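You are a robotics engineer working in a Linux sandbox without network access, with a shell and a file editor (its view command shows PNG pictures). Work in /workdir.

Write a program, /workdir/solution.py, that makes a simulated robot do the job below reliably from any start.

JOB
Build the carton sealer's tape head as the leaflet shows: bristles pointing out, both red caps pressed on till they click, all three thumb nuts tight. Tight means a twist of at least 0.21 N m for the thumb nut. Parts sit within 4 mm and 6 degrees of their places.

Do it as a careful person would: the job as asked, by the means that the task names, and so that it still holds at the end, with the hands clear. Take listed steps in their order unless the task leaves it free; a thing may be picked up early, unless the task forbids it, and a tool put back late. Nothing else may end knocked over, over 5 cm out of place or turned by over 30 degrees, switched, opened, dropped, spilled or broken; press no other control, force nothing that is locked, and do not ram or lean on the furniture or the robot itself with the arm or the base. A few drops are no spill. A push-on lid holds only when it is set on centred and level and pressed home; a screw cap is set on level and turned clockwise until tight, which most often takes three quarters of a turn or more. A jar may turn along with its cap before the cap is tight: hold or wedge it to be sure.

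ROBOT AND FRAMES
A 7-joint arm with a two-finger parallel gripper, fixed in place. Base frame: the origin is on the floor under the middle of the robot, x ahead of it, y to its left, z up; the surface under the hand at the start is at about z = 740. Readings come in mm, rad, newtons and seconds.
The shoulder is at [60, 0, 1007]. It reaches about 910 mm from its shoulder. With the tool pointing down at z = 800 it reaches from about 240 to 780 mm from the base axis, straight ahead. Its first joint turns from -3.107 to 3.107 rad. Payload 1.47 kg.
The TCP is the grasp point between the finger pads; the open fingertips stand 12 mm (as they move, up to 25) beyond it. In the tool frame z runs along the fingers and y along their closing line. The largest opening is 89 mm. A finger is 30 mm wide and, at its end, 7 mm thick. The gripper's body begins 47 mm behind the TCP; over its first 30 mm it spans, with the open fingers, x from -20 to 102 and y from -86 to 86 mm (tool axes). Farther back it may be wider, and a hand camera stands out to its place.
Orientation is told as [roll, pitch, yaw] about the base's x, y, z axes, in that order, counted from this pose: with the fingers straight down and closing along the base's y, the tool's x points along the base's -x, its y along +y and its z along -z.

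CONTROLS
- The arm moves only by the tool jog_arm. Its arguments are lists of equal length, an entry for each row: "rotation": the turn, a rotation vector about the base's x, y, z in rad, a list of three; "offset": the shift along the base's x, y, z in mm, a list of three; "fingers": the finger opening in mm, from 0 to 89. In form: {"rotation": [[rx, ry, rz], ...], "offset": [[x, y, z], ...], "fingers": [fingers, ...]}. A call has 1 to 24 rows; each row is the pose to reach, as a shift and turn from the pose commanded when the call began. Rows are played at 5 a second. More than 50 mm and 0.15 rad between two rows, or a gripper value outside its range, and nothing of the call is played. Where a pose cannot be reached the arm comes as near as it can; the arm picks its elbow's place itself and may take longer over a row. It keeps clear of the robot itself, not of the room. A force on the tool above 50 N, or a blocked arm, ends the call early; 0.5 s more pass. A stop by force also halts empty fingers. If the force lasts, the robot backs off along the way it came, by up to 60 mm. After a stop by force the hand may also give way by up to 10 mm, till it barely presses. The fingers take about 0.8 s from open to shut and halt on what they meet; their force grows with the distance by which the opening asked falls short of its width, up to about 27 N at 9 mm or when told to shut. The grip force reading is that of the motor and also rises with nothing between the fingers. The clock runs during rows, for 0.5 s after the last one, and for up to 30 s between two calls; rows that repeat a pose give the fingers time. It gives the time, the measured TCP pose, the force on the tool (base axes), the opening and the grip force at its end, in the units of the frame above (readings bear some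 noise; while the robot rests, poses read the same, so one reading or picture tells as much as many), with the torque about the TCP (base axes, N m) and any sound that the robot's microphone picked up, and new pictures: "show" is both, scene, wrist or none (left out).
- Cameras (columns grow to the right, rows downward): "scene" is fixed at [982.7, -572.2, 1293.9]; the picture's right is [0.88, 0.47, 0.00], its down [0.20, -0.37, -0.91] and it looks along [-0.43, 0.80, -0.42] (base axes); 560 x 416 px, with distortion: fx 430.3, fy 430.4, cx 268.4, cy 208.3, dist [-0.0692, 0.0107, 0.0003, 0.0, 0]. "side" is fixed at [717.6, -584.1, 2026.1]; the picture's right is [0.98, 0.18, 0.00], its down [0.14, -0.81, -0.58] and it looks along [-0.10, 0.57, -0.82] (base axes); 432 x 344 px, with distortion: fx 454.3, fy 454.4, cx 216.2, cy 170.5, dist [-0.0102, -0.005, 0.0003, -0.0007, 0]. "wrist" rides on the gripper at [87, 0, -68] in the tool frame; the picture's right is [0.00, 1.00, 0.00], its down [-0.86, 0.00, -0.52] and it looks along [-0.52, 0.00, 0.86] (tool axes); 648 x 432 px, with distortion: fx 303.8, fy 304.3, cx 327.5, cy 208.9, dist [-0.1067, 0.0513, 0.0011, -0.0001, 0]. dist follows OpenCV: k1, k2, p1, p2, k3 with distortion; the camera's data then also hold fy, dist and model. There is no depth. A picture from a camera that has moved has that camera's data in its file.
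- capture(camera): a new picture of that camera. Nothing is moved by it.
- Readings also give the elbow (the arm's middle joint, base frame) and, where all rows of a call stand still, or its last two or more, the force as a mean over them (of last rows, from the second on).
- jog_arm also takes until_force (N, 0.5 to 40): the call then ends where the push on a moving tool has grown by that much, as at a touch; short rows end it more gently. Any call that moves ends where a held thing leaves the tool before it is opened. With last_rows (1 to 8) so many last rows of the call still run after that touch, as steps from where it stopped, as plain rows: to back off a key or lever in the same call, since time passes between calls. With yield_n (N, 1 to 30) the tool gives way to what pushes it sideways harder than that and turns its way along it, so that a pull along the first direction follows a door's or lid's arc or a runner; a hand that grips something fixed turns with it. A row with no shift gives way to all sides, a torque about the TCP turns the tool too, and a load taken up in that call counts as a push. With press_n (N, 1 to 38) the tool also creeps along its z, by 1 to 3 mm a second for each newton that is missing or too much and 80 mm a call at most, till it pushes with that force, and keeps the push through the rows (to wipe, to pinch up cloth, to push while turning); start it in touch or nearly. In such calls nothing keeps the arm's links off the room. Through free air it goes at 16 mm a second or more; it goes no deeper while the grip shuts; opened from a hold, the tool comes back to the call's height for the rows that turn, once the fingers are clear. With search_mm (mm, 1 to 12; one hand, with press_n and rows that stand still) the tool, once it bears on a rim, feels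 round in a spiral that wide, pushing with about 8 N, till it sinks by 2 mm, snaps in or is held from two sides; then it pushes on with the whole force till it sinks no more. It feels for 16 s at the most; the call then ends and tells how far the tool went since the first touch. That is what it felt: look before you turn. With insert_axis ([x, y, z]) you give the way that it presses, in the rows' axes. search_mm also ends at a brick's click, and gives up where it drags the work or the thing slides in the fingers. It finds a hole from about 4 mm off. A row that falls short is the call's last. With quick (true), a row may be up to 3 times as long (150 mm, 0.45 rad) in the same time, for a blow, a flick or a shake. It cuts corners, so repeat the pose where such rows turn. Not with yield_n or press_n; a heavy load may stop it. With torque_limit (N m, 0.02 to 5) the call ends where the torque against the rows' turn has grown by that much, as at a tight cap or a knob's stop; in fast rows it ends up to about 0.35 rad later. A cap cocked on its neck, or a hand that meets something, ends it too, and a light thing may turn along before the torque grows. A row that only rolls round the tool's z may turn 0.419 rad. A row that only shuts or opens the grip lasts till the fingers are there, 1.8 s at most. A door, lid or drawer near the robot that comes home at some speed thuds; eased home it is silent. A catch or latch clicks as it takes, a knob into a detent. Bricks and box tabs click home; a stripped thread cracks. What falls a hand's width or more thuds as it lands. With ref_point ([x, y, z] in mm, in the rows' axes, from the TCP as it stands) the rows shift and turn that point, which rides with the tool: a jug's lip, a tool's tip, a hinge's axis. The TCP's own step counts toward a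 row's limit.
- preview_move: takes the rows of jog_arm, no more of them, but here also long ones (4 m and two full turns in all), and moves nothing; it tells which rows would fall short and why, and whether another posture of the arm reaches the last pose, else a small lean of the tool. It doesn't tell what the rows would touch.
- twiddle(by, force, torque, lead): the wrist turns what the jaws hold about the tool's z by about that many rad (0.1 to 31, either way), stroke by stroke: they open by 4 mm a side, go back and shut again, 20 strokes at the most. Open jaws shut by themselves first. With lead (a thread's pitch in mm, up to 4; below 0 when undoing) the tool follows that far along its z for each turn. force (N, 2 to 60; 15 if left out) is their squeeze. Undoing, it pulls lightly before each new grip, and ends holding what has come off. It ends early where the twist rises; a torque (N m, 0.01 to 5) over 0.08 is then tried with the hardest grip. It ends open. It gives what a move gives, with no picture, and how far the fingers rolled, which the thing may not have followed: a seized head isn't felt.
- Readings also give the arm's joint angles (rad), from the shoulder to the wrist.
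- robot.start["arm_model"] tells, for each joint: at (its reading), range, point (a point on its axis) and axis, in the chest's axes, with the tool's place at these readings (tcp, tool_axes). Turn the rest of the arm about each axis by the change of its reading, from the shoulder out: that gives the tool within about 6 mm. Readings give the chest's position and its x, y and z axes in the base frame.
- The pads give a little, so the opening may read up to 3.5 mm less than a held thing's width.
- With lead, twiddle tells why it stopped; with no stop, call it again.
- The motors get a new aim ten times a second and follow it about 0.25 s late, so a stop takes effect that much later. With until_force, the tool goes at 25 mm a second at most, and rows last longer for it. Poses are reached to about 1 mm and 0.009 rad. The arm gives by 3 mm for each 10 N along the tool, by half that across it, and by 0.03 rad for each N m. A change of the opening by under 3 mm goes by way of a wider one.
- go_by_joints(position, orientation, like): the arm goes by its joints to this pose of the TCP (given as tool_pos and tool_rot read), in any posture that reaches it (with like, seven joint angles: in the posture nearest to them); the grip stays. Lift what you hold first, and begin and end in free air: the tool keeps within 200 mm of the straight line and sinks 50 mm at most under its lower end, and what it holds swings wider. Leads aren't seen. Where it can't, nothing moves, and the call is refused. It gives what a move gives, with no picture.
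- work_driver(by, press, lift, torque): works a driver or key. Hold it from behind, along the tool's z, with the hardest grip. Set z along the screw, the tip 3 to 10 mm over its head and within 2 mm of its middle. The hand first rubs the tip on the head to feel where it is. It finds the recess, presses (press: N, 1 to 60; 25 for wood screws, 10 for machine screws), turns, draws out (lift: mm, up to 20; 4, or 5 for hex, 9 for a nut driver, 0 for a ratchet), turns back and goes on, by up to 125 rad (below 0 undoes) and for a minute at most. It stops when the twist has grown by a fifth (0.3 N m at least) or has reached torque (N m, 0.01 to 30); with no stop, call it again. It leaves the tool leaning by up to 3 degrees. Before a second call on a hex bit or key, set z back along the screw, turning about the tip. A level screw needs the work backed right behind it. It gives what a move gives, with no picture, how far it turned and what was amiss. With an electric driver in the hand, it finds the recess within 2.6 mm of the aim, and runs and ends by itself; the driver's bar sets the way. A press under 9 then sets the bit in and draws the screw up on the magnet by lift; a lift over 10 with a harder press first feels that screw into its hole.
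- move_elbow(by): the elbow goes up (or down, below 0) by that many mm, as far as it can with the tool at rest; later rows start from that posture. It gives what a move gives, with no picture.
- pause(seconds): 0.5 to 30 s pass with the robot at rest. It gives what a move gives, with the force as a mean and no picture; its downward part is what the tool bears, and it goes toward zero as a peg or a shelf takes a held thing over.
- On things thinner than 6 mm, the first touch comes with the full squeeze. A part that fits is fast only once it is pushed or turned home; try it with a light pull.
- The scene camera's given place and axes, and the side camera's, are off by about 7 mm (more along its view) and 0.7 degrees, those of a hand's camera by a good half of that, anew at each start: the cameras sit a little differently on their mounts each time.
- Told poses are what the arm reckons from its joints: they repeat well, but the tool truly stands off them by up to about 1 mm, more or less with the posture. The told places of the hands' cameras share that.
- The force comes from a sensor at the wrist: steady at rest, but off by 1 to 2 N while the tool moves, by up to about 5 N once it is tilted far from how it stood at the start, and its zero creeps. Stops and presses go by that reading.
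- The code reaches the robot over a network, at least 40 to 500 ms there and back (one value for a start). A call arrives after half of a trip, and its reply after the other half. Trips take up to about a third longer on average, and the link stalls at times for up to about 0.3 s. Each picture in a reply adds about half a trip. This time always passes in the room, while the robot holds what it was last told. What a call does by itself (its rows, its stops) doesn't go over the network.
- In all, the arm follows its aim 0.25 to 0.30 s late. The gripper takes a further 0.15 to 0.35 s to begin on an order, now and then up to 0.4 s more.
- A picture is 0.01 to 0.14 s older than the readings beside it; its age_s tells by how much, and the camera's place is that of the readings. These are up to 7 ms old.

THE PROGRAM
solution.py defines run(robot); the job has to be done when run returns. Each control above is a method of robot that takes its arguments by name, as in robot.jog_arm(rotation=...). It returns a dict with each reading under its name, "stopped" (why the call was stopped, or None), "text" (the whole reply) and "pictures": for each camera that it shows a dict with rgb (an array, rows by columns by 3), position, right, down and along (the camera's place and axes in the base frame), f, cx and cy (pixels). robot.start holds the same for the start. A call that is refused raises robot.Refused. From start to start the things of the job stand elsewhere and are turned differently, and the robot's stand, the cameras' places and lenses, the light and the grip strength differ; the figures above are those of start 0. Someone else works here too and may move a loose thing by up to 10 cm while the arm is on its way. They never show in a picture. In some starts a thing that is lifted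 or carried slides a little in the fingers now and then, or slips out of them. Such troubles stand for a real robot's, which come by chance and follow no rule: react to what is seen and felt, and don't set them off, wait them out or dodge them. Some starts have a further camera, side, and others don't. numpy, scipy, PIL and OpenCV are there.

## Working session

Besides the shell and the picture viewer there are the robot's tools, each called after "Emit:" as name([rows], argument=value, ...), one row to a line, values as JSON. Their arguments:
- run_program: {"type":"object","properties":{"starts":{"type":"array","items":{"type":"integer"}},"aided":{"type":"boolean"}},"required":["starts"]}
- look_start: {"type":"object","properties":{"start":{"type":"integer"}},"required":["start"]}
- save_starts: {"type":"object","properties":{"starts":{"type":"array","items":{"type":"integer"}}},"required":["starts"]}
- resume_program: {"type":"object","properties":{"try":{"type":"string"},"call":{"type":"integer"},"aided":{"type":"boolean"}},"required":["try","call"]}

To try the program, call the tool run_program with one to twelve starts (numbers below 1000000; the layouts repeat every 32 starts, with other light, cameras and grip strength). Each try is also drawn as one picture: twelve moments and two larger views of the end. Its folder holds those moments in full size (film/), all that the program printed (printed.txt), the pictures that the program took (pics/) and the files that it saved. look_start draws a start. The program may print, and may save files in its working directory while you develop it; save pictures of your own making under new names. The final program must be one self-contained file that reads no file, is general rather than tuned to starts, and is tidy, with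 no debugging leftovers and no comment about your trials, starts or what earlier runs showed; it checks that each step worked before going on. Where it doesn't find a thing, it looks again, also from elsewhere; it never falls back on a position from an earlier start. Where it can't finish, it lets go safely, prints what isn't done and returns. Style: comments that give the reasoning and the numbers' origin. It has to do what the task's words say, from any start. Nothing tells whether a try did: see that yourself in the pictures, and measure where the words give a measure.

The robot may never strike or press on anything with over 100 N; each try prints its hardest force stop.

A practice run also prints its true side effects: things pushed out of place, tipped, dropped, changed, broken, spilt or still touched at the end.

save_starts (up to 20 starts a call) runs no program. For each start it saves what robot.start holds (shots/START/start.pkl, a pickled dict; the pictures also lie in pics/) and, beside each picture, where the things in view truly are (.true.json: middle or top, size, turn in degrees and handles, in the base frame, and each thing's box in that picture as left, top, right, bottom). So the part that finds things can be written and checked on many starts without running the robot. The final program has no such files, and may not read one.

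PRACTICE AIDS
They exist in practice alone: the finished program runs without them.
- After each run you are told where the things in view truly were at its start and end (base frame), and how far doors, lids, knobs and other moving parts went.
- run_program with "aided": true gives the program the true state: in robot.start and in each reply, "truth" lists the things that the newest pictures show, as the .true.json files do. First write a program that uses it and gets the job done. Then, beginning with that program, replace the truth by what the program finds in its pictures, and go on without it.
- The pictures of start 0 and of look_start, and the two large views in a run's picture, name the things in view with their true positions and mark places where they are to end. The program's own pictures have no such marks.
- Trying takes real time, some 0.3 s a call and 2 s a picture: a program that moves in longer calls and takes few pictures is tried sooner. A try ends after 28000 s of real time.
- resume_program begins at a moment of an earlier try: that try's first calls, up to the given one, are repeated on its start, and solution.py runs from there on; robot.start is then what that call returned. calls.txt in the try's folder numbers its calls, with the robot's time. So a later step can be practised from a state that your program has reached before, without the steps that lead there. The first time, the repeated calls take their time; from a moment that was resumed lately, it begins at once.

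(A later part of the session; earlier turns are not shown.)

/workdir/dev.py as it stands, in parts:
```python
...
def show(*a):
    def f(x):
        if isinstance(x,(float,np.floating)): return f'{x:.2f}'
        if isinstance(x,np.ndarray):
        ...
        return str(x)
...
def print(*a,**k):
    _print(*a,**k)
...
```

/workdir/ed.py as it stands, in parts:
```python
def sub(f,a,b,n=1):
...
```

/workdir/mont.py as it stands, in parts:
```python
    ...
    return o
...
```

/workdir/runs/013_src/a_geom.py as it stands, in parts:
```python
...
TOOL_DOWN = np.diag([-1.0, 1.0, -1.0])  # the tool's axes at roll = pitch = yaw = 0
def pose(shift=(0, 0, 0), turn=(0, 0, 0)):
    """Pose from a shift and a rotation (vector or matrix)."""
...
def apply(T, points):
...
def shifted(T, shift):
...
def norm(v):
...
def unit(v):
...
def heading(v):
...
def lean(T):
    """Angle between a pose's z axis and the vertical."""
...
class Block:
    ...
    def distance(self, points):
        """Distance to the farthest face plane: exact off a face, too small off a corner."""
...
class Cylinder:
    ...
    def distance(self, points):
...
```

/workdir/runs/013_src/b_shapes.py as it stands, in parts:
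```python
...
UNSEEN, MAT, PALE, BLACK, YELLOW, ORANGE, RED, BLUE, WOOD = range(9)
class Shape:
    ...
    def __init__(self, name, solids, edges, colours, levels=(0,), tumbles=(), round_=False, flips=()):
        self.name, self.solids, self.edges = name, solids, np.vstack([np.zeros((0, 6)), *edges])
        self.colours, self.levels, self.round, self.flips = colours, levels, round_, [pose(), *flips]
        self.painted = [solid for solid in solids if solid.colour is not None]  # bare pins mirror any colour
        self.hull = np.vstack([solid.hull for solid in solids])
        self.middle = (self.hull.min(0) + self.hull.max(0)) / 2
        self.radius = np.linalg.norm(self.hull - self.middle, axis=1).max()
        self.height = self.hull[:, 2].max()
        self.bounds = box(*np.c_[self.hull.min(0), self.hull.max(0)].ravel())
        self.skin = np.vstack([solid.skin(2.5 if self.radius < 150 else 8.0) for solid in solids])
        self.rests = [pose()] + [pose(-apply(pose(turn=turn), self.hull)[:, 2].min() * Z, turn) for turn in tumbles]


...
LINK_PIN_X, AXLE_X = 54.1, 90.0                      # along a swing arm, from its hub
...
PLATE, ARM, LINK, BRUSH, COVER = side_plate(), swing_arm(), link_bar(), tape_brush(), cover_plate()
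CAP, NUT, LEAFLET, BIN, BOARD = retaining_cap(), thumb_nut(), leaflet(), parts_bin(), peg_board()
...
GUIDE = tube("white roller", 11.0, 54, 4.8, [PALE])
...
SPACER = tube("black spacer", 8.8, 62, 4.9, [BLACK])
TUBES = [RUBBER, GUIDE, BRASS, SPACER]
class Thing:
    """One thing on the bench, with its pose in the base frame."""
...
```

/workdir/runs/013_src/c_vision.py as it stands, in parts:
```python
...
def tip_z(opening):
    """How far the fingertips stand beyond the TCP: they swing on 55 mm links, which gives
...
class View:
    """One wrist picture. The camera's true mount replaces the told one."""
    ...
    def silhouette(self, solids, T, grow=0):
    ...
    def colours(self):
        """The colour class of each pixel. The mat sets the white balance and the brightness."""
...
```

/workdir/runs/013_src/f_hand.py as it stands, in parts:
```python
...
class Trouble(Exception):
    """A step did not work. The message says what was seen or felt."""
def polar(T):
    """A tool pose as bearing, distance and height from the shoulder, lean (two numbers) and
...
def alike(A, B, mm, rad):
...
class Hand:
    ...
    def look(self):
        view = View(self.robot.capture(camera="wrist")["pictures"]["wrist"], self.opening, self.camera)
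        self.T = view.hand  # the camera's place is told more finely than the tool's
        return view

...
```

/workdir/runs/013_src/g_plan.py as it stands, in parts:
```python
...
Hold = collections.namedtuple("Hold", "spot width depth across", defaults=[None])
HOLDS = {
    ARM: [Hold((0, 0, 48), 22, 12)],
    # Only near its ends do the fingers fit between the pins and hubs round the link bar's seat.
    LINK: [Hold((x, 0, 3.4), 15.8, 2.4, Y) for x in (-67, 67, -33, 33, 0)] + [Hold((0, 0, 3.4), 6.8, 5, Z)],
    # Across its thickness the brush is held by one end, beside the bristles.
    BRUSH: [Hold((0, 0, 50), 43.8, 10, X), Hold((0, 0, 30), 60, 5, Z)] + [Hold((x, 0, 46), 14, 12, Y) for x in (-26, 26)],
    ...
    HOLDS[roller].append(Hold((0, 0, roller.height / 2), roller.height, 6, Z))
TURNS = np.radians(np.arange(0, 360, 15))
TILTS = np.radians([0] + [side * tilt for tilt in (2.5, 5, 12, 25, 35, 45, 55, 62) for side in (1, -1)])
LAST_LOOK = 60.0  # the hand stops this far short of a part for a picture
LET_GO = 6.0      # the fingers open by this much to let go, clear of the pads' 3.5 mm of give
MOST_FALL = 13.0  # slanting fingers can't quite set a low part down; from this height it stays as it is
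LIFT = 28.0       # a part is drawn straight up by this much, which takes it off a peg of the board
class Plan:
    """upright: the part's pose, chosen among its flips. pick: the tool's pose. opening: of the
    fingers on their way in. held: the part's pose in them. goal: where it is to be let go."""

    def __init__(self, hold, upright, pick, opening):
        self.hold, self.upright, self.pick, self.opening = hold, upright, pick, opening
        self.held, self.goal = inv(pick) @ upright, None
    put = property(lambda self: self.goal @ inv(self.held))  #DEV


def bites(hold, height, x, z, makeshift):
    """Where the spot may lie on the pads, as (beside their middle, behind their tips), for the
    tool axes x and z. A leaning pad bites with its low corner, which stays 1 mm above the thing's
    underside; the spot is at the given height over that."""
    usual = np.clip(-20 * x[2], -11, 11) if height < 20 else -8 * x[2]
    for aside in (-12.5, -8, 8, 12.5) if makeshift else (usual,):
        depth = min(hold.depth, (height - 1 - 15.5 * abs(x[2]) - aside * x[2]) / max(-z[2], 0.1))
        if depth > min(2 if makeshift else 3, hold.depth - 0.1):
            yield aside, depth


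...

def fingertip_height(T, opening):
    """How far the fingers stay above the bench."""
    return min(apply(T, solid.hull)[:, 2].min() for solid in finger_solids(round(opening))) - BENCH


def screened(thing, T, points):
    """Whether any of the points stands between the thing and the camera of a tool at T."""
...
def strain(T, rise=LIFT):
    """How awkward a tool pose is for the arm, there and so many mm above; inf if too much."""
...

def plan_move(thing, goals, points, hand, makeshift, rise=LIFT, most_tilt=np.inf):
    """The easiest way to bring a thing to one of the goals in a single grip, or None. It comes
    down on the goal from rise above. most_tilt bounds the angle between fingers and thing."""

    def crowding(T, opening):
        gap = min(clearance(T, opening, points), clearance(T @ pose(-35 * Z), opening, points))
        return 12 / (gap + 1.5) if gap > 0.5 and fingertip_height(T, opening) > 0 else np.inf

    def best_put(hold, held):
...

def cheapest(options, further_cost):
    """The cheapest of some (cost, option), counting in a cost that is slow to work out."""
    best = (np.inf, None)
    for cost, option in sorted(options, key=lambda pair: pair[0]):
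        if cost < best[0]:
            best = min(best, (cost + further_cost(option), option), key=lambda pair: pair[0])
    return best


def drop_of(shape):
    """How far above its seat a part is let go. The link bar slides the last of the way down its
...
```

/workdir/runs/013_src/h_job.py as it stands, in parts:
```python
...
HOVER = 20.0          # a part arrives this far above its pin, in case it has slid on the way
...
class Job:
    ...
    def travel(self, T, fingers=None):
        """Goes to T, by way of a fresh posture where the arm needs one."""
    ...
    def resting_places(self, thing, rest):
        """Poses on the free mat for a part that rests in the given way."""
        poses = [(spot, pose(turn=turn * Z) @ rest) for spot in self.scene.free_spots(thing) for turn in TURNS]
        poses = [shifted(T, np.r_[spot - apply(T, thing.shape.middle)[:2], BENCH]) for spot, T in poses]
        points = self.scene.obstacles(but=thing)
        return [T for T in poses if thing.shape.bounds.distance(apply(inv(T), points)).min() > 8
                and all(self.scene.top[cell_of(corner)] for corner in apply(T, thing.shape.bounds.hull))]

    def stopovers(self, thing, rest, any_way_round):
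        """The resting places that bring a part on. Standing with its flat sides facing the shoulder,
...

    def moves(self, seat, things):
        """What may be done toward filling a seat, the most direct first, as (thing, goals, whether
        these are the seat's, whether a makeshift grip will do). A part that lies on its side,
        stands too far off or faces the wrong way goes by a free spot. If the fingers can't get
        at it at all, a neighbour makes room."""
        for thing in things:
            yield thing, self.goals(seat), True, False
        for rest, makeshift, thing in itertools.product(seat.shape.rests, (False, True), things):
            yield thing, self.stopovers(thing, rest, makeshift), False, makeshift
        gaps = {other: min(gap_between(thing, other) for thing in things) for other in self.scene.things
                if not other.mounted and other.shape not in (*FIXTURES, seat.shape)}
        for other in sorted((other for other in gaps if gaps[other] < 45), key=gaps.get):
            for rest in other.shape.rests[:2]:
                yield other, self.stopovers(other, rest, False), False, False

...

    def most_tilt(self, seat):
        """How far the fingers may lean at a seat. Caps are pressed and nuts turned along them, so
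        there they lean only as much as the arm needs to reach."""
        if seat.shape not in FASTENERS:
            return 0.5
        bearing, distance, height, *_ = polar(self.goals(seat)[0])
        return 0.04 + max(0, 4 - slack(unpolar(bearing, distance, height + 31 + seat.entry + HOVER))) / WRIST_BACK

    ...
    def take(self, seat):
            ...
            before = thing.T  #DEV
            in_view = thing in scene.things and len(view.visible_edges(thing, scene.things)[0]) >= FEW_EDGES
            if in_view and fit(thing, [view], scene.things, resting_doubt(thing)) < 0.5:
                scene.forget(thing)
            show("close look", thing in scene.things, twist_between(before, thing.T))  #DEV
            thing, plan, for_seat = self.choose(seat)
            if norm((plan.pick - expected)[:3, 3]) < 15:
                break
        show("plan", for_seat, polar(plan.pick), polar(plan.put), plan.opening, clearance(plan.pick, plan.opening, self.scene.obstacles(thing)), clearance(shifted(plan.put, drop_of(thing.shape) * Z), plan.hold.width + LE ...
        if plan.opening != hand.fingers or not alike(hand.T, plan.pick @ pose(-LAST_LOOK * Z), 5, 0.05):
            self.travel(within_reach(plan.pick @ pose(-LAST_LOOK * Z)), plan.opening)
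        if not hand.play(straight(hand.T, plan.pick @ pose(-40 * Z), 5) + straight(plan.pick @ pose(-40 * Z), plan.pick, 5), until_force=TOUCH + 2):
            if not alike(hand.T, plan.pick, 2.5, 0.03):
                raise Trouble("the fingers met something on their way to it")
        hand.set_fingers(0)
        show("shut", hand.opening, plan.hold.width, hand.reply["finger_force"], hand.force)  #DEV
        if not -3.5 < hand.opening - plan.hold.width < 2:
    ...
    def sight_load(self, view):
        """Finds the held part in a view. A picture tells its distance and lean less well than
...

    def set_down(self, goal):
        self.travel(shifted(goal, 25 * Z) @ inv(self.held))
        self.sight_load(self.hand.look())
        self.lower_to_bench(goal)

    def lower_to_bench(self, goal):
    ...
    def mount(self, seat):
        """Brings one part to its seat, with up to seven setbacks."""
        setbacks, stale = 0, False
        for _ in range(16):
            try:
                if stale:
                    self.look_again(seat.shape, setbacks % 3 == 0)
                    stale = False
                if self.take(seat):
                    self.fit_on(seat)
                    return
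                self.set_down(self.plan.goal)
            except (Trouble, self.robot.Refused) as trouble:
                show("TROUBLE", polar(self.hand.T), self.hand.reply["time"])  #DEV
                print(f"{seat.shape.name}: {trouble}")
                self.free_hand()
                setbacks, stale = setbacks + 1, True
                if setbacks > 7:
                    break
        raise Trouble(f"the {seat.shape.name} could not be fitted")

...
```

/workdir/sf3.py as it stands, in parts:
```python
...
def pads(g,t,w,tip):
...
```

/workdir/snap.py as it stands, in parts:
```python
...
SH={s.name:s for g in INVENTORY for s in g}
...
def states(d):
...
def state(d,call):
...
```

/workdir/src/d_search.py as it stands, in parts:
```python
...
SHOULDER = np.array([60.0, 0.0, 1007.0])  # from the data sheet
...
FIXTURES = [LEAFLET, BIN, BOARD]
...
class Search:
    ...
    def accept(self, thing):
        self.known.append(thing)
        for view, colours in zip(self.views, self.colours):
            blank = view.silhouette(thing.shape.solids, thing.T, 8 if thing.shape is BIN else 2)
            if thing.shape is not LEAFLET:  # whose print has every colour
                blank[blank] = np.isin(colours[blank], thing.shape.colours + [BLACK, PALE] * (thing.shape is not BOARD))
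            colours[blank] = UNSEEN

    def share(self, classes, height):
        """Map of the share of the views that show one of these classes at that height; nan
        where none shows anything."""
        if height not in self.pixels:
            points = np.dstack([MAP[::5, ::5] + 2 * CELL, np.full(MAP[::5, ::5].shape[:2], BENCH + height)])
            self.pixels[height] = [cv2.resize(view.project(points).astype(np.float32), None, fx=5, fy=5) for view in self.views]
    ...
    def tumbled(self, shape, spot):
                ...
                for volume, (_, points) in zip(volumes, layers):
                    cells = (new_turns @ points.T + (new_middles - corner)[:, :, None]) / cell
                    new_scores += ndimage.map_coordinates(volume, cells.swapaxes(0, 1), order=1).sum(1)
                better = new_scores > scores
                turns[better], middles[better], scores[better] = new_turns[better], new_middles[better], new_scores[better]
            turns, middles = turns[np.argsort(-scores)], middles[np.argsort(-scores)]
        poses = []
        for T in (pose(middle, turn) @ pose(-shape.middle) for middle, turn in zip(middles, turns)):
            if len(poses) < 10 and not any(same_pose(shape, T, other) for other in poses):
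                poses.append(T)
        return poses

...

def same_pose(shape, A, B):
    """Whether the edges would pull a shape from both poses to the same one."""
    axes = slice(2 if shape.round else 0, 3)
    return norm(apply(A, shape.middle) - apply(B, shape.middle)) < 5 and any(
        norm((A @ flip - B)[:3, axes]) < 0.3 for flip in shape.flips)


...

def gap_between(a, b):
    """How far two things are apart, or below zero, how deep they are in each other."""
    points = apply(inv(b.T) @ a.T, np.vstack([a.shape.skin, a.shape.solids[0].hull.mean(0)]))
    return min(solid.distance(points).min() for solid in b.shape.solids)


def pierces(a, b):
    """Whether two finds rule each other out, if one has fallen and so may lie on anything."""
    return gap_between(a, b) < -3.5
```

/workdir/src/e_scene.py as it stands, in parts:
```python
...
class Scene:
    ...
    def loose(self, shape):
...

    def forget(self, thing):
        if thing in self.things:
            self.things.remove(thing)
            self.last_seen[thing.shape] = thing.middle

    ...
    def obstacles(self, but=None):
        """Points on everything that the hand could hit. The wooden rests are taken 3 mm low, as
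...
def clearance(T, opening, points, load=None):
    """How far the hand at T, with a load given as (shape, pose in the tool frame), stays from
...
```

View /workdir/v/a.png

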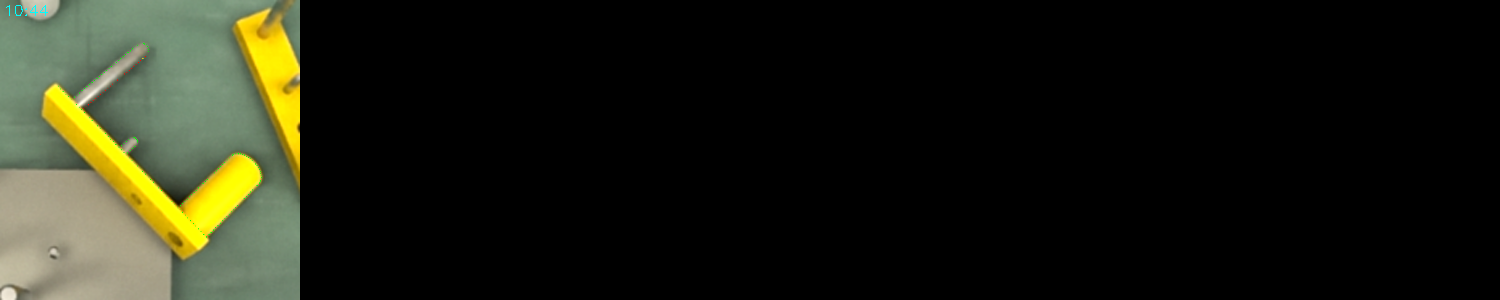

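```bash
cd /workdir && sleep 120; cat /tmp/snap.log; ls runs/013_start*/states.pkl; export OMP_NUM_THREADS=1 OPENBLAS_NUM_THREADS=1; time python3 t_drop.py runs/011_start5 runs/011_start14 runs/011_start4
```

```text
swing arm: CHAOS the held thing left the tool
swing arm: it is not on its seat
swing arm: it is not on its seat
runs/013_start10 end End(101, 'jog_arm')
swing arm: CHAOS the held thing left the tool
swing arm: none is in sight
runs/013_start11 end End(121, 'capture')
runs/013_start10/states.pkl
runs/013_start11/states.pkl
011_start5 50 ['swing arm'] 20s swing arm 0.83 lean 0 h 7.4 err None
011_start5 65 ['swing arm'] 15s swing arm 0.84 lean 0 h 8.0 err None
011_start14 306 ['thumb nut'] 8s thumb nut 0.89 lean 180 h -0.3 err None
real	0m44.822s
user	0m33.087s
sys	0m0.789s
```

```bash
cd /workdir && export OMP_NUM_THREADS=1 OPENBLAS_NUM_THREADS=1; time python3 t_drop.py runs/013_start11; cat /tmp/snap.log | tail -8
```

```text
013_start11 58 ['swing arm'] 24s swing arm 0.84 lean 53 h 8.7 err (1.5, 53)
swing arm: CHAOS the held thing left the tool
swing arm: it is not on its seat
swing arm: it is not on its seat
runs/013_start10 end End(101, 'jog_arm')
swing arm: CHAOS the held thing left the tool
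swing arm: none is in sight
runs/013_start11 end End(121, 'capture')
real	0m26.186s
user	0m17.654s
sys	0m0.383s
```

View /workdir/v/a.png

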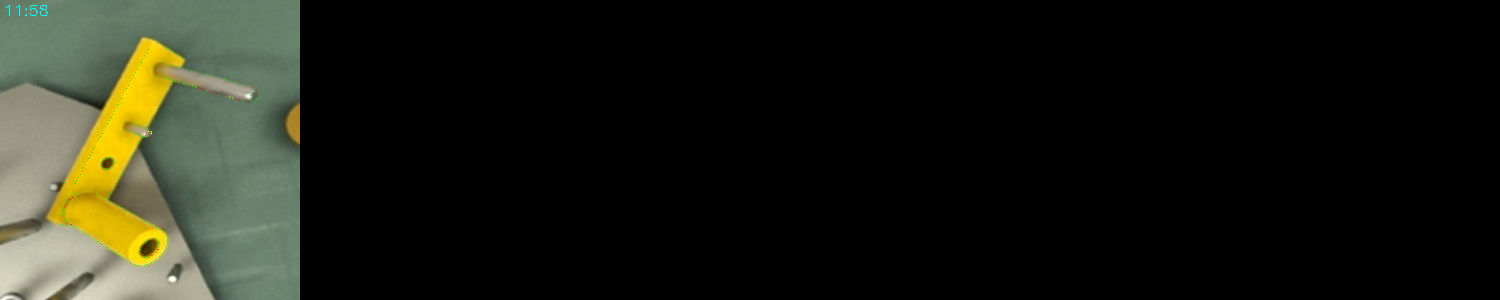

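```bash
cd /workdir && export OMP_NUM_THREADS=1 OPENBLAS_NUM_THREADS=1; cat pv.py; grep -n -A3 "TROUBLE" runs/013_start9/log.txt | grep -E ">>|found" | cut -c1-170 | head -40
```

```text
"""pv.py out cols rundir call[:x0,y0,x1,y1,scale] ... : montage of the wrist pictures taken at these calls"""
import sys,pickle,glob,os,cv2
from mont import mont
def files(d):
    L=pickle.load(open(d+'/log.pkl','rb'));F=sorted(glob.glob(d+'/pics/*_wrist.png'),key=lambda f:int(os.path.basename(f).split('_')[0]))
    return dict(zip([i for i,l in enumerate(L) if isinstance(l[2],dict) and l[2].get('pictures',{}).get('wrist')],F))
if __name__=='__main__':
    O=[];crop=(0,0,648,432,1)
    for a in sys.argv[3:]:
        if a.startswith('runs'): F=files(a)
        elif ',' in a: crop=eval(a)
        else:
            k=max(i for i in F if i<=int(a));im=cv2.resize(cv2.imread(F[k])[crop[1]:crop[3],crop[0]:crop[2]],None,fx=crop[4],fy=crop[4],interpolation=cv2.INTER_CUBIC)
            O.append(cv2.putText(im,str(k),(3,15),0,.5,(255,255,0)))
    cv2.imwrite(sys.argv[1],mont(O,int(sys.argv[2])))
19->> swing arm: CHAOS the held thing left the tool
20- 51   found: []
37->> swing arm: none is in sight
38- 73   found: [('swing a', 555, -163, 783, 0.0, 0.88)]
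46->> swing arm: CHAOS the held thing left the tool
47- 90   found: [('swing a', 548, -177, 782, 0.0, 0.88)]
72->> link bar: CHAOS the held thing left the tool
73-124   found: [('link ba', 356, -101, 758, 0.04, 0.84)]
101->> tape brush: CHAOS the held thing left the tool
102-156   found: [('tape br', 477, -149, 755, 1.58, 0.93)]
158->> orange roller: CHAOS the held thing left the tool
159-217   found: [('orange ', 419, 167, 774, 0.0, 0.96)]
188->> red cap: CHAOS the held thing left the tool
189-249   found: [('red cap', 515, 1, 757, 0.01, 0.95)]
219->> red cap: CHAOS the held thing left the tool
220-281   found: [('red cap', 658, 40, 748, 0.0, 0.92)]
249->> white roller: CHAOS the held thing left the tool
250-313   found: [('white r', 463, -95, 751, 1.57, 0.94)]
278->> white roller: CHAOS the held thing left the tool
279-345   found: [('white r', 266, -216, 751, 1.57, 0.74)]
283->> white roller: none is in sight
284-356   found: [('white r', 261, -63, 751, 1.57, 0.58)]
288->> white roller: none is in sight
289-365   found: []
290-391   found: [('white r', 973, 214, 751, 1.57, 0.62)]
292->> white roller: the fingers cannot get at it
294->> white roller: the fingers cannot get at it
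296->> white roller: the fingers cannot get at it
298->> white roller: the fingers cannot get at it
300->> white roller: the fingers cannot get at it
301->> GAVE UP the white roller could not be fitted
309->> brass roller: CHAOS the held thing left the tool
310-465   found: [('brass r', 497, -167, 753, 1.57, 0.87)]
338->> black spacer: CHAOS the held thing left the tool
339-497   found: [('black s', 604, 71, 749, 1.57, 0.81)]
367->> black spacer: CHAOS the held thing left the tool
368-529   found: [('black s', 405, 356, 771, 0.0, 0.85)]
397->> black spacer: CHAOS the held thing left the tool
398-561   found: [('black s', 548, 54, 749, 1.57, 0.79)]
430->> black spacer: it is not on its seat
```

```bash
cd /workdir && export OMP_NUM_THREADS=1 OPENBLAS_NUM_THREADS=1; python3 pv.py v/a.png 3 0,0,648,432,0.8 runs/013_start9 341 343 345 runs/013_start15 730 732 734 240 242 244; tail -3 /tmp/snap.log
```

```text
tape brush: the fingers cannot get at it
tape brush: the fingers cannot get at it
runs/013_start6 end End(151, 'jog_arm')
```

View /workdir/v/a.png

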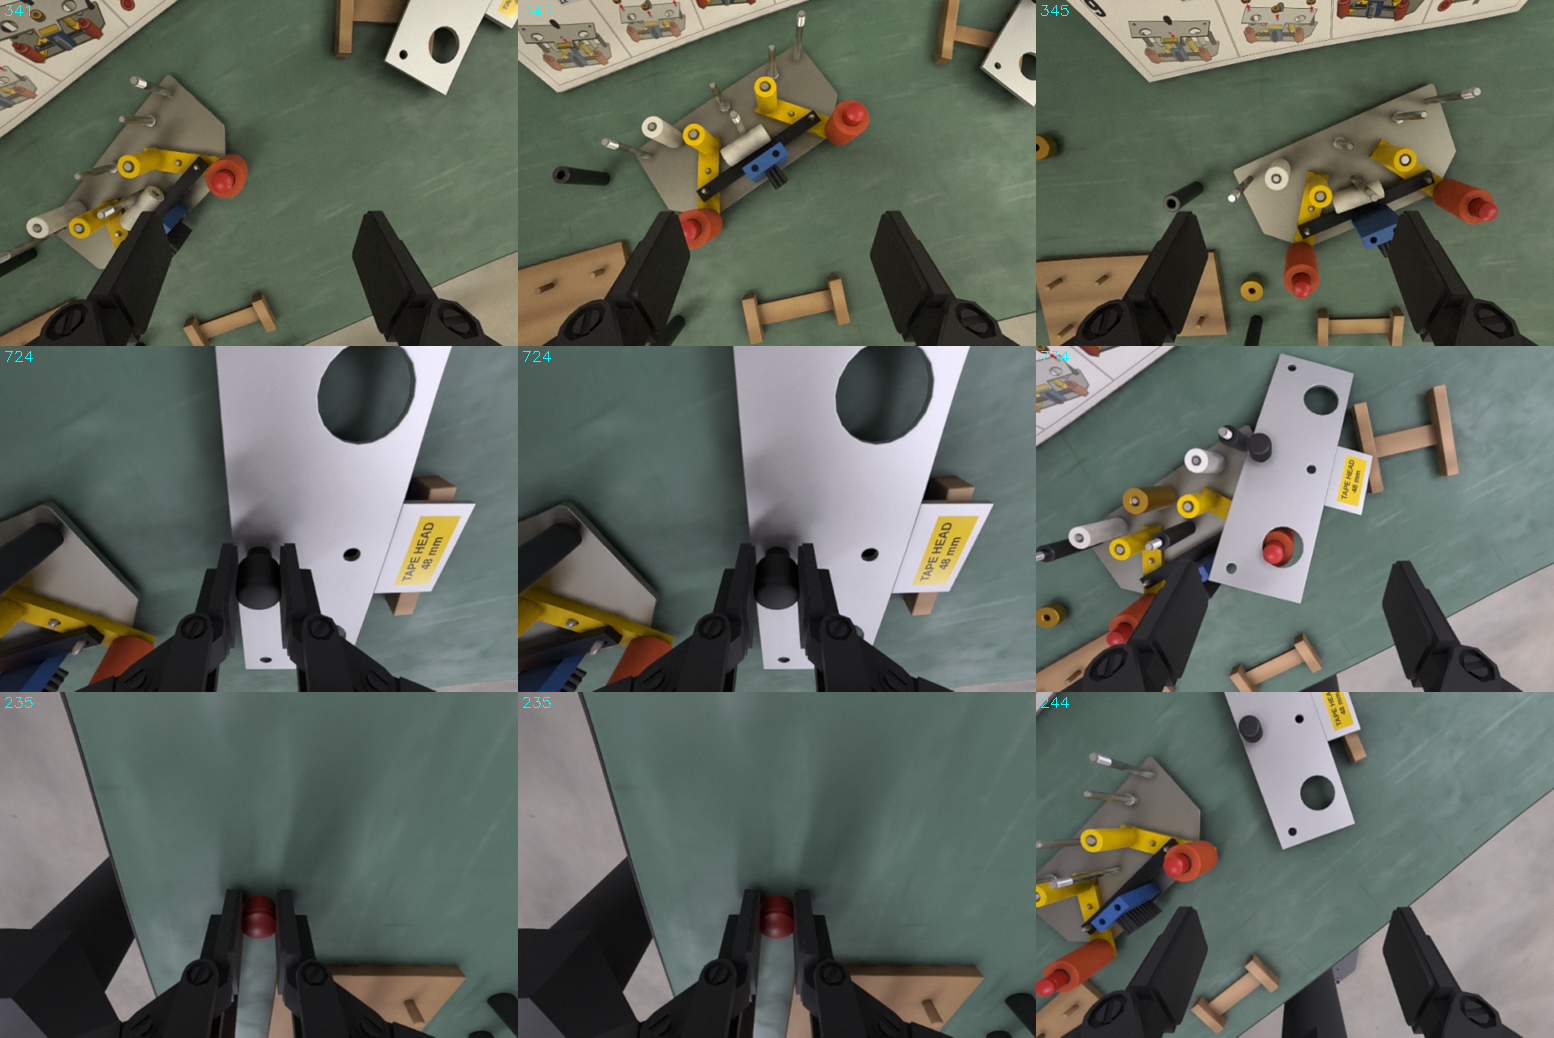

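```bash
cd /workdir && export OMP_NUM_THREADS=1 OPENBLAS_NUM_THREADS=1; cat > t_bright.py <<'E'
from snap import *
lib._OUT[0]=open('/dev/null','w')
for d in sorted(glob.glob('runs/011_start*')):
    R=[];ks=[k for k,s in states(d).items() if sum(n=='white roller' and m for n,T,m in s['things'])>=1 and not any(n=='cover plate' and m for n,T,m in s['things']) and s['load'] is None]
    if not ks: continue
    j,V=state(d,ks[0])
    for k in ks:
        st=states(d)[k];th=[Thing(SH[n],T) for n,T,m in st['things'] if m];v=V[k];fing=v.silhouette(v.fingers,v.hand,6)
        sil={t:v.silhouette(t.shape.solids[1:] if t.shape is PLATE else t.shape.solids,t.T,2) for t in th};p=[t for t in th if t.shape is PLATE][0]
        deck=v.silhouette(PLATE.solids[:1],p.T)&~fing&~np.any(list(sil.values()),0)
        if deck.sum()<3000: continue
        b=v.rgb.sum(2);m=np.median(b[deck]);row=list(np.percentile(b[deck],[3,10,90,97])/m)
        for sh in (GUIDE,LINK):
            w=np.any([sil[t] for t in th if t.shape is sh],0)&~fing&~np.any([sil[t] for t in th if t.shape is not sh and t.shape is not PLATE],0)
            row+=list(np.percentile(b[w],[25,50,75])/m) if w.sum()>200 else [np.nan]*3
        R.append(row+[m/3,np.mean(v.colours[deck]==PALE)])
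    print(d[9:],len(R),np.nanmedian(R,0),'\n     min',np.nanmin(R,0)[4:7],'max',np.nanmax(R,0)[[2,3,8]])
E
python3 t_bright.py 2>&1 | grep -v Warn
```

```text
start1 10 [  0.46   0.57   1.22   1.31   0.92   1.12   1.39   0.25   0.26   0.38 120.5    0.87] 
     min [0.65 0.67 0.69] max [1.38 1.47 1.03]
start12 13 [  0.46   0.66   1.27   1.4    0.95   1.11   1.36   0.23   0.32   0.36 102.     0.88] 
     min [0.74 0.84 0.98] max [1.73 1.86 1.25]
start13 21 [ 0.29  0.5   1.42  1.64  0.79  0.95  1.25  0.31  0.39  0.57 89.67  0.81] 
     min [0.19 0.56 0.68] max [2.41 2.66 1.29]
start14 7 [ 0.46  0.66  1.41  1.55  1.01  1.21  1.74  0.26  0.27  0.36 86.67  0.84] 
     min [0.88 0.98 1.15] max [2.37 2.52 1.18]
start16 8 [  0.41   0.61   1.19   1.36   0.95   1.09   1.43   0.26   0.28   0.41 103.     0.88] 
     min [0.72 0.81 1.24] max [1.64 1.77 0.95]
start19 10 [ 0.28  0.46  1.34  1.42  0.95  1.09  1.22  0.24  0.36  0.46 81.67  0.77] 
     min [0.62 0.66 0.74] max [1.6  1.81 1.11]
start23 11 [  0.38   0.49   1.44   1.65   0.98   1.     1.49   0.3    0.45   0.58 107.     0.79] 
     min [0.68 0.75 0.81] max [2.12 2.27 1.28]
start30 14 [  0.31   0.44   1.41   1.6    1.01   1.07   1.31   0.77   0.97   1.06 106.67   0.79] 
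     min [0.63 0.79 0.93] max [1.88 2.47 1.37]
start5 11 [  0.32   0.47   1.39   1.47   1.02   1.12   1.25   0.19   0.31   0.43 114.33   0.81] 
     min [0.62 0.77 1.04] max [1.74 2.01 1.34]
```

```bash
cd /workdir && cat ed.py && cat > /tmp/e1.py <<'E'
import sys; sys.path.insert(0,'/workdir')
from ed import sub
D,S,H,G,J='src/d_search.py','src/e_scene.py','src/f_hand.py','src/g_plan.py','src/h_job.py'
sub(D,'''(thing.shape is not BOARD))
            colours[blank] = UNSEEN
''','''(thing.shape is not BOARD))
            if thing.shape in (PLATE, COVER) and {GUIDE, SPACER, LINK} & {*self.fallen} and blank.any():
                # A white or black part that has fallen on a plate stands out by its brightness.
                brightness = view.rgb.sum(2) / np.median(view.rgb[blank].sum(1))
                uprights = [solid for solid in thing.shape.solids if isinstance(solid, Cylinder)]
                blank &= (0.45 < brightness) & (brightness < 1.25) | view.silhouette(uprights, thing.T, 2)
            colours[blank] = UNSEEN
''')
sub(D,'''def same_pose(shape, A, B):
    """Whether the edges would pull a shape from both poses to the same one."""
    axes = slice(2 if shape.round else 0, 3)
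    return norm(apply(A, shape.middle) - apply(B, shape.middle)) < 5 and any(
        norm((A @ flip - B)[:3, axes]) < 0.3 for flip in shape.flips)
''','''def same_pose(shape, A, B, mm, rad):
    """Whether a shape looks the same in two poses."""
    axes = slice(2 if shape.round else 0, 3)
    turn = min(np.linalg.norm((A @ flip - B)[:3, axes], axis=0).max() for flip in shape.flips)
    return norm(apply(A, shape.middle) - apply(B, shape.middle)) < mm and turn < rad
''')
sub(D,'same_pose(shape, T, other) for','same_pose(shape, T, other, 5, 0.25) for')
sub(D,'''def gap_between(a, b):
    """How far two things are apart, or below zero, how deep they are in each other."""
    points = apply(inv(b.T) @ a.T, np.vstack([a.shape.skin, a.shape.solids[0].hull.mean(0)]))
    return min(solid.distance(points).min() for solid in b.shape.solids)


def pierces(a, b):
    """Whether two finds rule each other out, if one has fallen and so may lie on anything."""
    return gap_between(a, b) < -3.5
''','''def gap_between(a, b):
    """How far a is from b, bare pins aside, or below zero, how deep it is in b."""
    points = apply(inv(b.T) @ a.T, np.vstack([a.shape.skin, a.shape.solids[0].hull.mean(0)]))
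    return min(solid.distance(points).min() for solid in b.shape.painted)


def pierces(a, b):
    """Whether two finds rule each other out, if a has fallen and so may lie on anything. The
    cover plate's windows let other things through."""
    return gap_between(a, b) < -3.5 and COVER not in (a.shape, b.shape)
''')
sub(S,'''    def forget(self, thing):''','''    def neighbours(self, things, mm):
        """The other loose parts within so many mm of some things, the nearest first."""
        gaps = {other: min(gap_between(other, thing) for thing in things) for other in self.things
                if not other.mounted and other.shape not in FIXTURES and other not in things}
        return sorted((other for other in gaps if gaps[other] < mm), key=gaps.get)

    def forget(self, thing):''')
sub(H,'''        view = View(self.robot.capture(camera="wrist")["pictures"]["wrist"], self.opening, self.camera)
''','''        reply = self.robot.capture(camera="wrist")
        self.sounds += str(reply.get("heard") or "")
        view = View(reply["pictures"]["wrist"], self.opening, self.camera)
''')
E
python3 /tmp/e1.py; cat t_fall.py t_plan.py t_fail.py; tail -5 /tmp/snap.log
```

```text
def sub(f,a,b,n=1):
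    f='/workdir/'+f; s=open(f).read(); assert a in s,(f,a); assert n!=1 or s.count(a)==1,('many',a); open(f,'w').write(s.replace(a,b))
"""t_fall.py seed n [shape-prefix] : planner on parts in random rests, half of them touching something"""
from snap import *
rng=np.random.default_rng(int(sys.argv[1]));D=[os.path.dirname(f) for f in glob.glob('runs/011_start*/states.pkl')]
n=0
while n<int(sys.argv[2]):
    d=D[rng.integers(len(D))];ks=list(states(d));k=ks[rng.integers(len(ks))];st=states(d)[k]
    if st['plate'] is None or st['load'] is None: continue
    j,V=state(d,k);seat=SEATS[sum(t.mounted for t in j.scene.things)-1];t=j.load;j.load=None
    if t.shape is not seat.shape or len(sys.argv)>3 and not t.shape.name.startswith(tuple(sys.argv[3:])): continue
    for o in j.scene.loose(seat.shape):
        if o is not t: j.scene.forget(o)
    P=j.scene.obstacles(t);ri=rng.integers(len(t.shape.rests))
    gap=lambda T:min(s.distance(apply(inv(T),P)).min() for s in t.shape.solids)
    while 1:
        T=pose((*unpolar(rng.uniform(-1.2,1.4),rng.uniform(280,800),0)[:2,3],BENCH),rng.uniform(0,7)*Z)@t.shape.rests[ri]
        if gap(T)<1 or not j.scene.top[cell_of(T[:3,3])]: continue
        if n%2:
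            u=unit(np.r_[rng.normal(size=2),0])
            for _ in range(200):
                if gap(T)<.6: break
                T=shifted(T,min(3,gap(T)*.8)*u)
            else: continue
            if not j.scene.top[cell_of(T[:3,3])] or polar(T)[1]>830: continue
        break
    t.T=T;n+=1;out=[];t0=time.time();g=gap(T)
    for step in range(6):
        try: u,p,ok=j.choose(seat)
        except Trouble as e: out.append('FAIL');break
        if ok: break
        fall=apply(p.goal,u.shape.hull)[:,2].min()-BENCH-(apply(pose(),u.shape.hull)[:,2].min() if lean(p.goal)<.1 else 0)
        sp=apply(inv(p.pick)@p.upright,p.hold.spot)
        out.append(f"{'' if u is t else u.shape.name}{'L' if lean(p.goal)>.1 else 'U'}(t{np.degrees(np.pi-lean(p.pick)):.0f}/{np.degrees(np.pi-lean(p.put)):.0f} w{p.hold.width:.0f} a{sp[0]:.0f} d{tip_z(p.hold.width)-sp[2]:.1f} f{fall:.0f})");u.T=shifted(p.goal,-fall*Z);j.hand.T=p.put
    else: out.append('LOOP')
    print(d[14:],k,t.shape.name,ri,'r%.0f g%.0f %.0fs'%(polar(T)[1],g,time.time()-t0),*out,flush=True)
    if out[-1:] in(['FAIL'],['LOOP']): pickle.dump((d,k,T),open(f'/tmp/fail_{d[14:]}_{k}.pkl','wb'))
"""t_plan.py [-v] starts... : plans the whole job on true layouts"""
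from replay import *
show=lib.show
def layout(s):
    class R: start=dict(tool_pos=[500,0,1000],tool_rot=[0,0,3.14],opening=89,ft_force=[0,0,0],stopped=None);start['joint angles']=[0]*7
    j=Job(R);S=j.scene
    for t in truth(s):
        sh=TN[t['name']];T=pose(turn=np.radians(t['yaw'])*Z)
        if sh in TUBES and t['tilt']>45: T=T@pose(turn=np.pi/2*Y)
        T=shifted(T,np.array(t['centre'])-apply(T,sh.middle))
        low=apply(T,sh.hull)[:,2].min()-BENCH-(1.1 if sh in TUBES and t['tilt']<45 else 0)
        T=shifted(T,(min((0,9,16),key=lambda l:abs(l-low))-low)*Z)
        S.things.append(Thing(sh,T))
    j.plate=S.all(PLATE)[0];j.plate.mounted=True
    b=polar(j.plate.T)[0];u=np.array([np.cos(b),np.sin(b)]);rel=MAP-SHOULDER[:2]
    S.top[:]=(rel@u>230)&(rel@u<1000)&(abs(rel@[-u[1],u[0]])<640);S.mat[:]=S.top
    rng=np.random.default_rng(s)
    for g in INVENTORY:
        for sh in S.missing(g):
            while sh not in FIXTURES:
                T=pose((*unpolar(b+rng.uniform(-.7,.7),rng.uniform(300,820),0)[:2,3],BENCH))
                if np.linalg.norm(S.obstacles()[:,:2]-T[:2,3],axis=1).min()>sh.radius+10: S.things.append(Thing(sh,T));break
    return j
if __name__=='__main__':
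  for s in [int(a) for a in sys.argv[1:] if a!='-v']:
    j=layout(s);out=[];t00=time.time()
    for seat in SEATS:
        for n in range(5):
            t0=time.time()
            try: t,p,ok=j.choose(seat)
            except Trouble as e:
                t=j.scene.loose(seat.shape)[0];out.append(f'{seat.shape.name}: {e} {polar(t.T)[:2].round(1)}');break
            P=j.scene.obstacles(t)
            if '-v' in sys.argv: show(seat.shape.name,ok,time.time()-t0,polar(p.pick),polar(p.put),p.opening-p.hold.width,clearance(p.pick,p.opening,P),clearance(shifted(p.put,drop_of(t.shape)*Z),p.hold.width+LET_GO,P))
            j.hand.T=p.put
            if ok:
                tl=np.degrees(np.pi-lean(p.put))
                if n or tl>5: out.append(f'{seat.shape.name.split()[0]}+{n}/{tl:.0f}')
                break
            t.T=p.goal
        else: out.append(f'LOOP {seat.shape.name} r={polar(j.goals(seat)[0])[1]:.0f}')
        t.T=j.goals(seat)[0];t.mounted=True
        if t.shape is ARM: j.arms.append(t)
    print(s,round(time.time()-t00),'caps/nuts r',[round(polar(j.goals(x)[0])[1]) for x in SEATS if x.shape in (CAP,NUT)],out,flush=True)
"""t_fail.py files : top view of planner failures"""
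from snap import *
O=[]
for f in sys.argv[1:]:
    d,k,T=pickle.load(open(f,'rb'));j,V=state(d,k);t=j.load;j.load=None;t.T=T;P=j.scene.obstacles(t)
    im=np.full((400,400,3),255,'u1');c=t.middle[:2];px=lambda p:((p[:,:2]-c)*1.3+200).astype(int)
    for p,z in sorted(zip(px(P).tolist(),P[:,2]),key=lambda a:a[1]): cv2.circle(im,p,1,(int(max(0,255-3*(z-BENCH))),150,int(min(255,2*(z-BENCH)))),-1)
    for p in px(apply(T,t.shape.skin)).tolist(): cv2.circle(im,p,1,(0,0,0),-1)
    cv2.line(im,(200,200),px(SHOULDER[None])[0].tolist(),(0,0,0));O.append(cv2.putText(im,f[10:],(5,15),0,.5,(0,0,0)))
    own=apply(T,t.shape.skin)
    for m in (0,1):
        G=list(grips(t,m));A=[g for g in G if strain(g[2])<np.inf];B=[g for g in A if clearance(g[2],g[0].width+6,own)>.5];B2=[g for g in B if fingertip_height(g[2],g[0].width+8)>0];C=[g for g in B2 if clearance(g[2],g[0].width+8,P)>.5]
        print(f,t.shape.name,m,len(G),len(A),len(B),len(B2),len(C),[len(j.stopovers(t,r)) for r in t.shape.rests[:2]])
cv2.imwrite('v/a.png',mont(O,4))
swing arm: none is in sight
swing arm: none is in sight
swing arm: none is in sight
swing arm: none is in sight
GAVE UP the swing arm could not be fitted
```

```bash
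cd /workdir && cat > /tmp/e2.py <<'E'
import sys; sys.path.insert(0,'/workdir')
from ed import sub
D,S,H,G,J='src/d_search.py','src/e_scene.py','src/f_hand.py','src/g_plan.py','src/h_job.py'
sub(G,'''TURNS = np.radians''','''# For a part that has fallen between other things: shallow holds all along it.
SPARE_HOLDS = {
    ARM: [Hold((0, 0, z), 22, 4) for z in (25, 40, 55)] + [Hold((AXLE_X, 0, z), 7.8, 5) for z in (30, 55)]
    + [Hold((x, 0, 4), 24, 3, Y) for x in (30, 70)] + [Hold((x, y, 4), 8, 3, Z) for x in (30, 72) for y in (-6, 6)],
    BRUSH: [Hold((0, y, z), 43.8, 4, X) for y in (-4, 4) for z in (5, 30, 55)] + [Hold((x, 0, 30), 60, 2, Z) for x in (-16, 16)],
    LINK: [Hold((x, 0, 3.4), width, 2.4, across) for x in (-78, -50, 50, 78) for width, across in ((15.8, Y), (6.8, Z))],
    COVER: [Hold((x, y, 2), 3.9, 12, Z) for x, y in ((-113, 20), (113, 20), (-60, 50), (60, 50), (0, -50))],
    **{roller: [Hold((0, 0, z), HOLDS[roller][0].width, 3) for z in (6, roller.height / 2, roller.height - 6)]
       for roller in (*TUBES, CAP, NUT)},
}
TURNS = np.radians''')
s=open('/workdir/'+G).read()
a=s.index('def bites(');b=s.index('def fingertip_height')
s=s[:a]+'''def bites(hold, height, x, z, kind):
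    """Where the spot may lie on the pads, as (beside their middle, behind their tips), for the
    tool axes x and z. A leaning pad bites with its low corner, which stays 1 mm above the thing's
    underside; the spot is at the given height over that."""
    usual = np.clip(-20 * x[2], -11, 11) if height < 20 else -8 * x[2]
    for aside in {SOUND: (usual,), MAKESHIFT: (-12.5, -8, 8, 12.5), RESCUE: (-11, 0, 11)}[kind]:
        depth = min(hold.depth, (height - 1 - 15.5 * abs(x[2]) - aside * x[2]) / max(-z[2], 0.1))
        if depth > min(3 if kind == SOUND else 2, hold.depth - 0.1):
            yield aside, depth


def closing_lines(hold, T, standing, kind):
    """The directions in which the fingers can close on a hold of a part at T, without leaning far."""
    if hold.across is not None:
        lines = [side * T[:3, :3] @ hold.across for side in (-1, 1)]
    elif standing:
        lines = [unit(np.cross(T[:3, 2], (np.cos(a), np.sin(a), 0))) for a in heading(apply(T, hold.spot) - SHOULDER) + TURNS]
    else:
        turns = (-0.6, -0.3, 0, 0.3, 0.6) if kind == RESCUE else (0,)
        lines = [apply(pose(turn=turn * T[:3, 2]), unit(np.cross(T[:3, 2], side * Z))) for side in (-1, 1) for turn in turns]
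    return [y for y in lines if abs(y[2]) < {SOUND: 0.35, MAKESHIFT: 0.6, RESCUE: 0.8}[kind]]


def grips(thing, kind):
    """All the ways to take a thing, as (hold, its pose, the tool's pose)."""
    floor = apply(thing.T, thing.shape.hull)[:, 2].min()
    uprights = [thing.T @ flip for flip in thing.shape.flips if (thing.T @ flip)[2, 2] > -0.5] or [thing.T]
    for T, hold in itertools.product(uprights, HOLDS[thing.shape] + SPARE_HOLDS[thing.shape] * (kind == RESCUE)):
        standing, spot = abs(T[2, 2]) > 0.8 and hold.across is not Z, apply(T, hold.spot)
        for y, tilt in itertools.product(closing_lines(hold, T, standing, kind), TILTS):
            z = apply(pose(turn=tilt * y), -np.sign(T[2, 2]) * T[:3, 2] if standing else unit(y[2] * y - Z))
            x = np.cross(y, z)
            if thing.shape.round:  # its x is taken to point away from the hand, as it points down when it lies
                own_y = unit(np.cross(T[:3, 2], z + 1e-4 * x))
                T = pose(T[:3, 3], np.c_[np.cross(own_y, T[:3, 2]), own_y, T[:3, 2]])
            for aside, depth in bites(hold, spot[2] - floor, x, z, kind):
                yield hold, T, pose(spot, np.c_[x, y, z]) @ pose((-aside, 0, depth - tip_z(hold.width)))


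'''+s[b:]
a=s.index('def plan_move(');b=s.index('def cheapest')
s=s[:a]+'''def crowding(T, opening, points):
    """How tight things are round the hand at T and on its way there; inf if it would touch them."""
    if fingertip_height(T, opening) <= 0 or (gap := clearance(T, opening, points)) <= 0.5:
        return np.inf
    gap = min(gap, clearance(T @ pose(-35 * Z), opening, points))
    return 12 / (gap + 1.5) if gap > 0.5 else np.inf


def best_goal(shape, hold, held, goals, points, rise=LIFT):
    """The easiest of the goals for a part as it is held, as (cost, goal). It comes down from rise
    above. Where the fingertips would meet the bench first, the goal is raised."""
    options = []
    for goal in goals:
        fall = max(0.0, 0.5 - fingertip_height(goal @ inv(held), hold.width))
        if fall < MOST_FALL:
            options.append((fall / 3 + strain(shifted(goal, fall * Z) @ inv(held), rise), shifted(goal, fall * Z)))
    return cheapest(options, lambda goal: crowding(shifted(goal, drop_of(shape) * Z) @ inv(held), hold.width + LET_GO, points))


def plan_move(thing, goals, points, hand, kind, rise=LIFT, most_tilt=np.inf):
    """The easiest way to bring a thing to one of the goals in a single grip, or None. A rescue
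    needs no goal. most_tilt bounds the angle between fingers and thing."""

    def further_cost(plan):
        cost = crowding(plan.pick, plan.opening, points)
        if cost == np.inf or clearance(plan.pick, plan.hold.width + LET_GO, own) < 0.5:
            return np.inf
        key = (plan.held.round(2) + 0.0).tobytes()
        if key not in puts:
            puts[key] = (0, None) if kind == RESCUE else best_goal(thing.shape, plan.hold, plan.held, goals, points, rise)
        plan.goal = puts[key][1]
        return cost + puts[key][0] + sum(2 * screened(thing, plan.pick @ pose(-back * Z), points) for back in (0, LAST_LOOK))

    plans, puts, own, roll = [], {}, apply(thing.T, thing.shape.skin), polar(hand)[5]
    for hold, upright, pick in grips(thing, kind):
        held = inv(pick) @ upright
        if np.pi - lean(held) < most_tilt and (cost := strain(pick)) < np.inf:
            # Weight that hangs beside the grip should bear on a pad's face, not twist between the pads.
            lever = abs(held[0, :3] @ ((thing.shape.middle - hold.spot) * [1, 1, kind == RESCUE]))
            cost += 0.2 * abs(polar(pick)[5] - roll) + lever / 18 + (kind != SOUND) * abs(apply(held, hold.spot)[0]) / 4
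            plans += [(cost + risk, Plan(hold, upright, pick, hold.width + spare)) for spare, risk in ((18, 0), (8, 1))]
    return cheapest(plans, further_cost)[1]


'''+s[b:]
open('/workdir/'+G,'w').write(s)
sub(G,'''LAST_LOOK = 60.0''','''# Kinds of grip: in the pads' middle; near their edge; any that gets the part out of where it lies.
SOUND, MAKESHIFT, RESCUE = range(3)
LAST_LOOK = 60.0''')
sub(G,'put = property(lambda self: self.goal @ inv(self.held))','put = property(lambda self: self.pick if self.goal is None else self.goal @ inv(self.held))')

s=open('/workdir/'+J).read()
a=s.index('    def moves(');b=s.index('    def most_tilt')
s=s[:a]+'''    def parking_place(self):
        """Where the held part can be put down: in one of its rests, or else just as it is held."""
        thing, points = self.load, self.scene.obstacles(but=self.load)
        for rest in thing.shape.rests + [grounded(thing.shape.hull, TOOL_DOWN @ self.held[:3, :3])]:
            goal = best_goal(thing.shape, self.plan.hold, self.held, self.resting_places(thing, rest), points)[1]
            if goal is not None:
                return goal
        return self.plan.upright

    def moves(self, seat, things):
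        """What may be done toward filling a seat, in the order of preference, as (thing, goals,
        whether these are the seat's, kind of grip). Whatever lies on the head is cleared off first.
        A part that lies on its side, stands too far off or faces the wrong way goes by a free
        spot. Neighbours that leave the fingers no room are moved aside."""

        def direct(group):
            return ((thing, self.goals(seat), True, SOUND) for thing in group if thing.shape is seat.shape)

        def detours(group, kinds):
            for number, kind, thing in itertools.product(range(max(len(shape.rests) for shape in HOLDS)), kinds, group):
                if number < len(thing.shape.rests):
                    yield thing, self.stopovers(thing, thing.shape.rests[number], kind != SOUND), False, kind

        def rescues(group):
            return ((thing, [], False, RESCUE) for thing in group)

        scene, fitted = self.scene, Thing(seat.shape, self.goals(seat)[0])
        on_head = scene.neighbours([fitted] + [thing for thing in scene.things if thing.mounted], 3)
        by_seat = [thing for thing in scene.neighbours([fitted], 45) if thing not in things]
        return itertools.chain(direct(on_head), detours(on_head, [SOUND, MAKESHIFT]), rescues(on_head),
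                               direct(things), detours(by_seat, [SOUND]), detours(things, [SOUND, MAKESHIFT]),
                               detours(scene.neighbours(things, 45), [SOUND]), rescues(things))

    def choose(self, seat):
        """The next part to take, a plan for it, and whether that leads to the seat."""
        hand, scene = self.hand, self.scene
        things = sorted(scene.loose(seat.shape), key=lambda thing: norm(thing.middle - hand.T[:3, 3]))
        if not things:
            raise Trouble("none is in sight")
        for thing, goals, for_seat, kind in self.moves(seat, things):
            limits = (seat.entry + HOVER, self.most_tilt(seat)) if for_seat else ()
            if plan := plan_move(thing, goals, scene.obstacles(but=thing), hand.T, kind, *limits):
                plan.kind = kind  #DEV
                return thing, plan, for_seat
        for thing in things:  # it may have been misjudged, so it is looked for afresh
            scene.forget(thing)
        raise Trouble("the fingers cannot get at it")

'''+s[b:]
open('/workdir/'+J,'w').write(s)
sub('src/b_shapes.py','''        self.rests = [pose()] + [pose(-apply(pose(turn=turn), self.hull)[:, 2].min() * Z, turn) for turn in tumbles]
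''','''        self.rests = [pose()] + [grounded(self.hull, turn) for turn in tumbles]


def grounded(hull, turn):
    """The pose that turns a hull and puts its lowest point at z = 0."""
    return pose(-apply(pose(turn=turn), hull)[:, 2].min() * Z, turn)
''')
sub(J,'show("plan", for_seat,','show("plan", thing.shape.name[:6], plan.kind, for_seat,')
sub(J,'''    def set_down(self, goal):
        self.travel(shifted(goal, 25 * Z) @ inv(self.held))
        self.sight_load(self.hand.look())
        self.lower_to_bench(goal)
''','''    def set_down(self):
        thing, goal = self.load, self.plan.goal
        if goal is None:
            self.sight_load(self.hand.look())
            goal = self.parking_place()
        self.travel(shifted(goal, 25 * Z) @ inv(self.held))
        held = self.held
        self.sight_load(self.hand.look())
        if not alike(held, self.held, 2, 0.04):
            goal = best_goal(thing.shape, self.plan.hold, self.held, [goal], self.scene.obstacles(but=thing))[1]
        if goal is None:
            raise Trouble("it has slid too far in the fingers")
        self.lower_to_bench(goal)
''')
sub(J,'''            points = self.scene.obstacles(but=thing)
            goals = [T for T in self.resting_places(thing, pose()) if strain(T @ inv(self.held)) < np.inf
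                     and clearance(T @ inv(self.held), self.plan.opening, points) > 3]
            goal = min(goals, key=lambda T: strain(T @ inv(self.held)), default=self.plan.upright)
''','''            goal = self.parking_place()
''')
sub(J,'self.set_down(self.plan.goal)','self.set_down()')
E
python3 /tmp/e2.py; tail -3 /tmp/snap.log; ls runs/013_start*/states.pkl
```

```text
swing arm: none is in sight
swing arm: none is in sight
GAVE UP the swing arm could not be fitted
runs/013_start10/states.pkl
runs/013_start11/states.pkl
runs/013_start6/states.pkl
runs/013_start7/states.pkl
```

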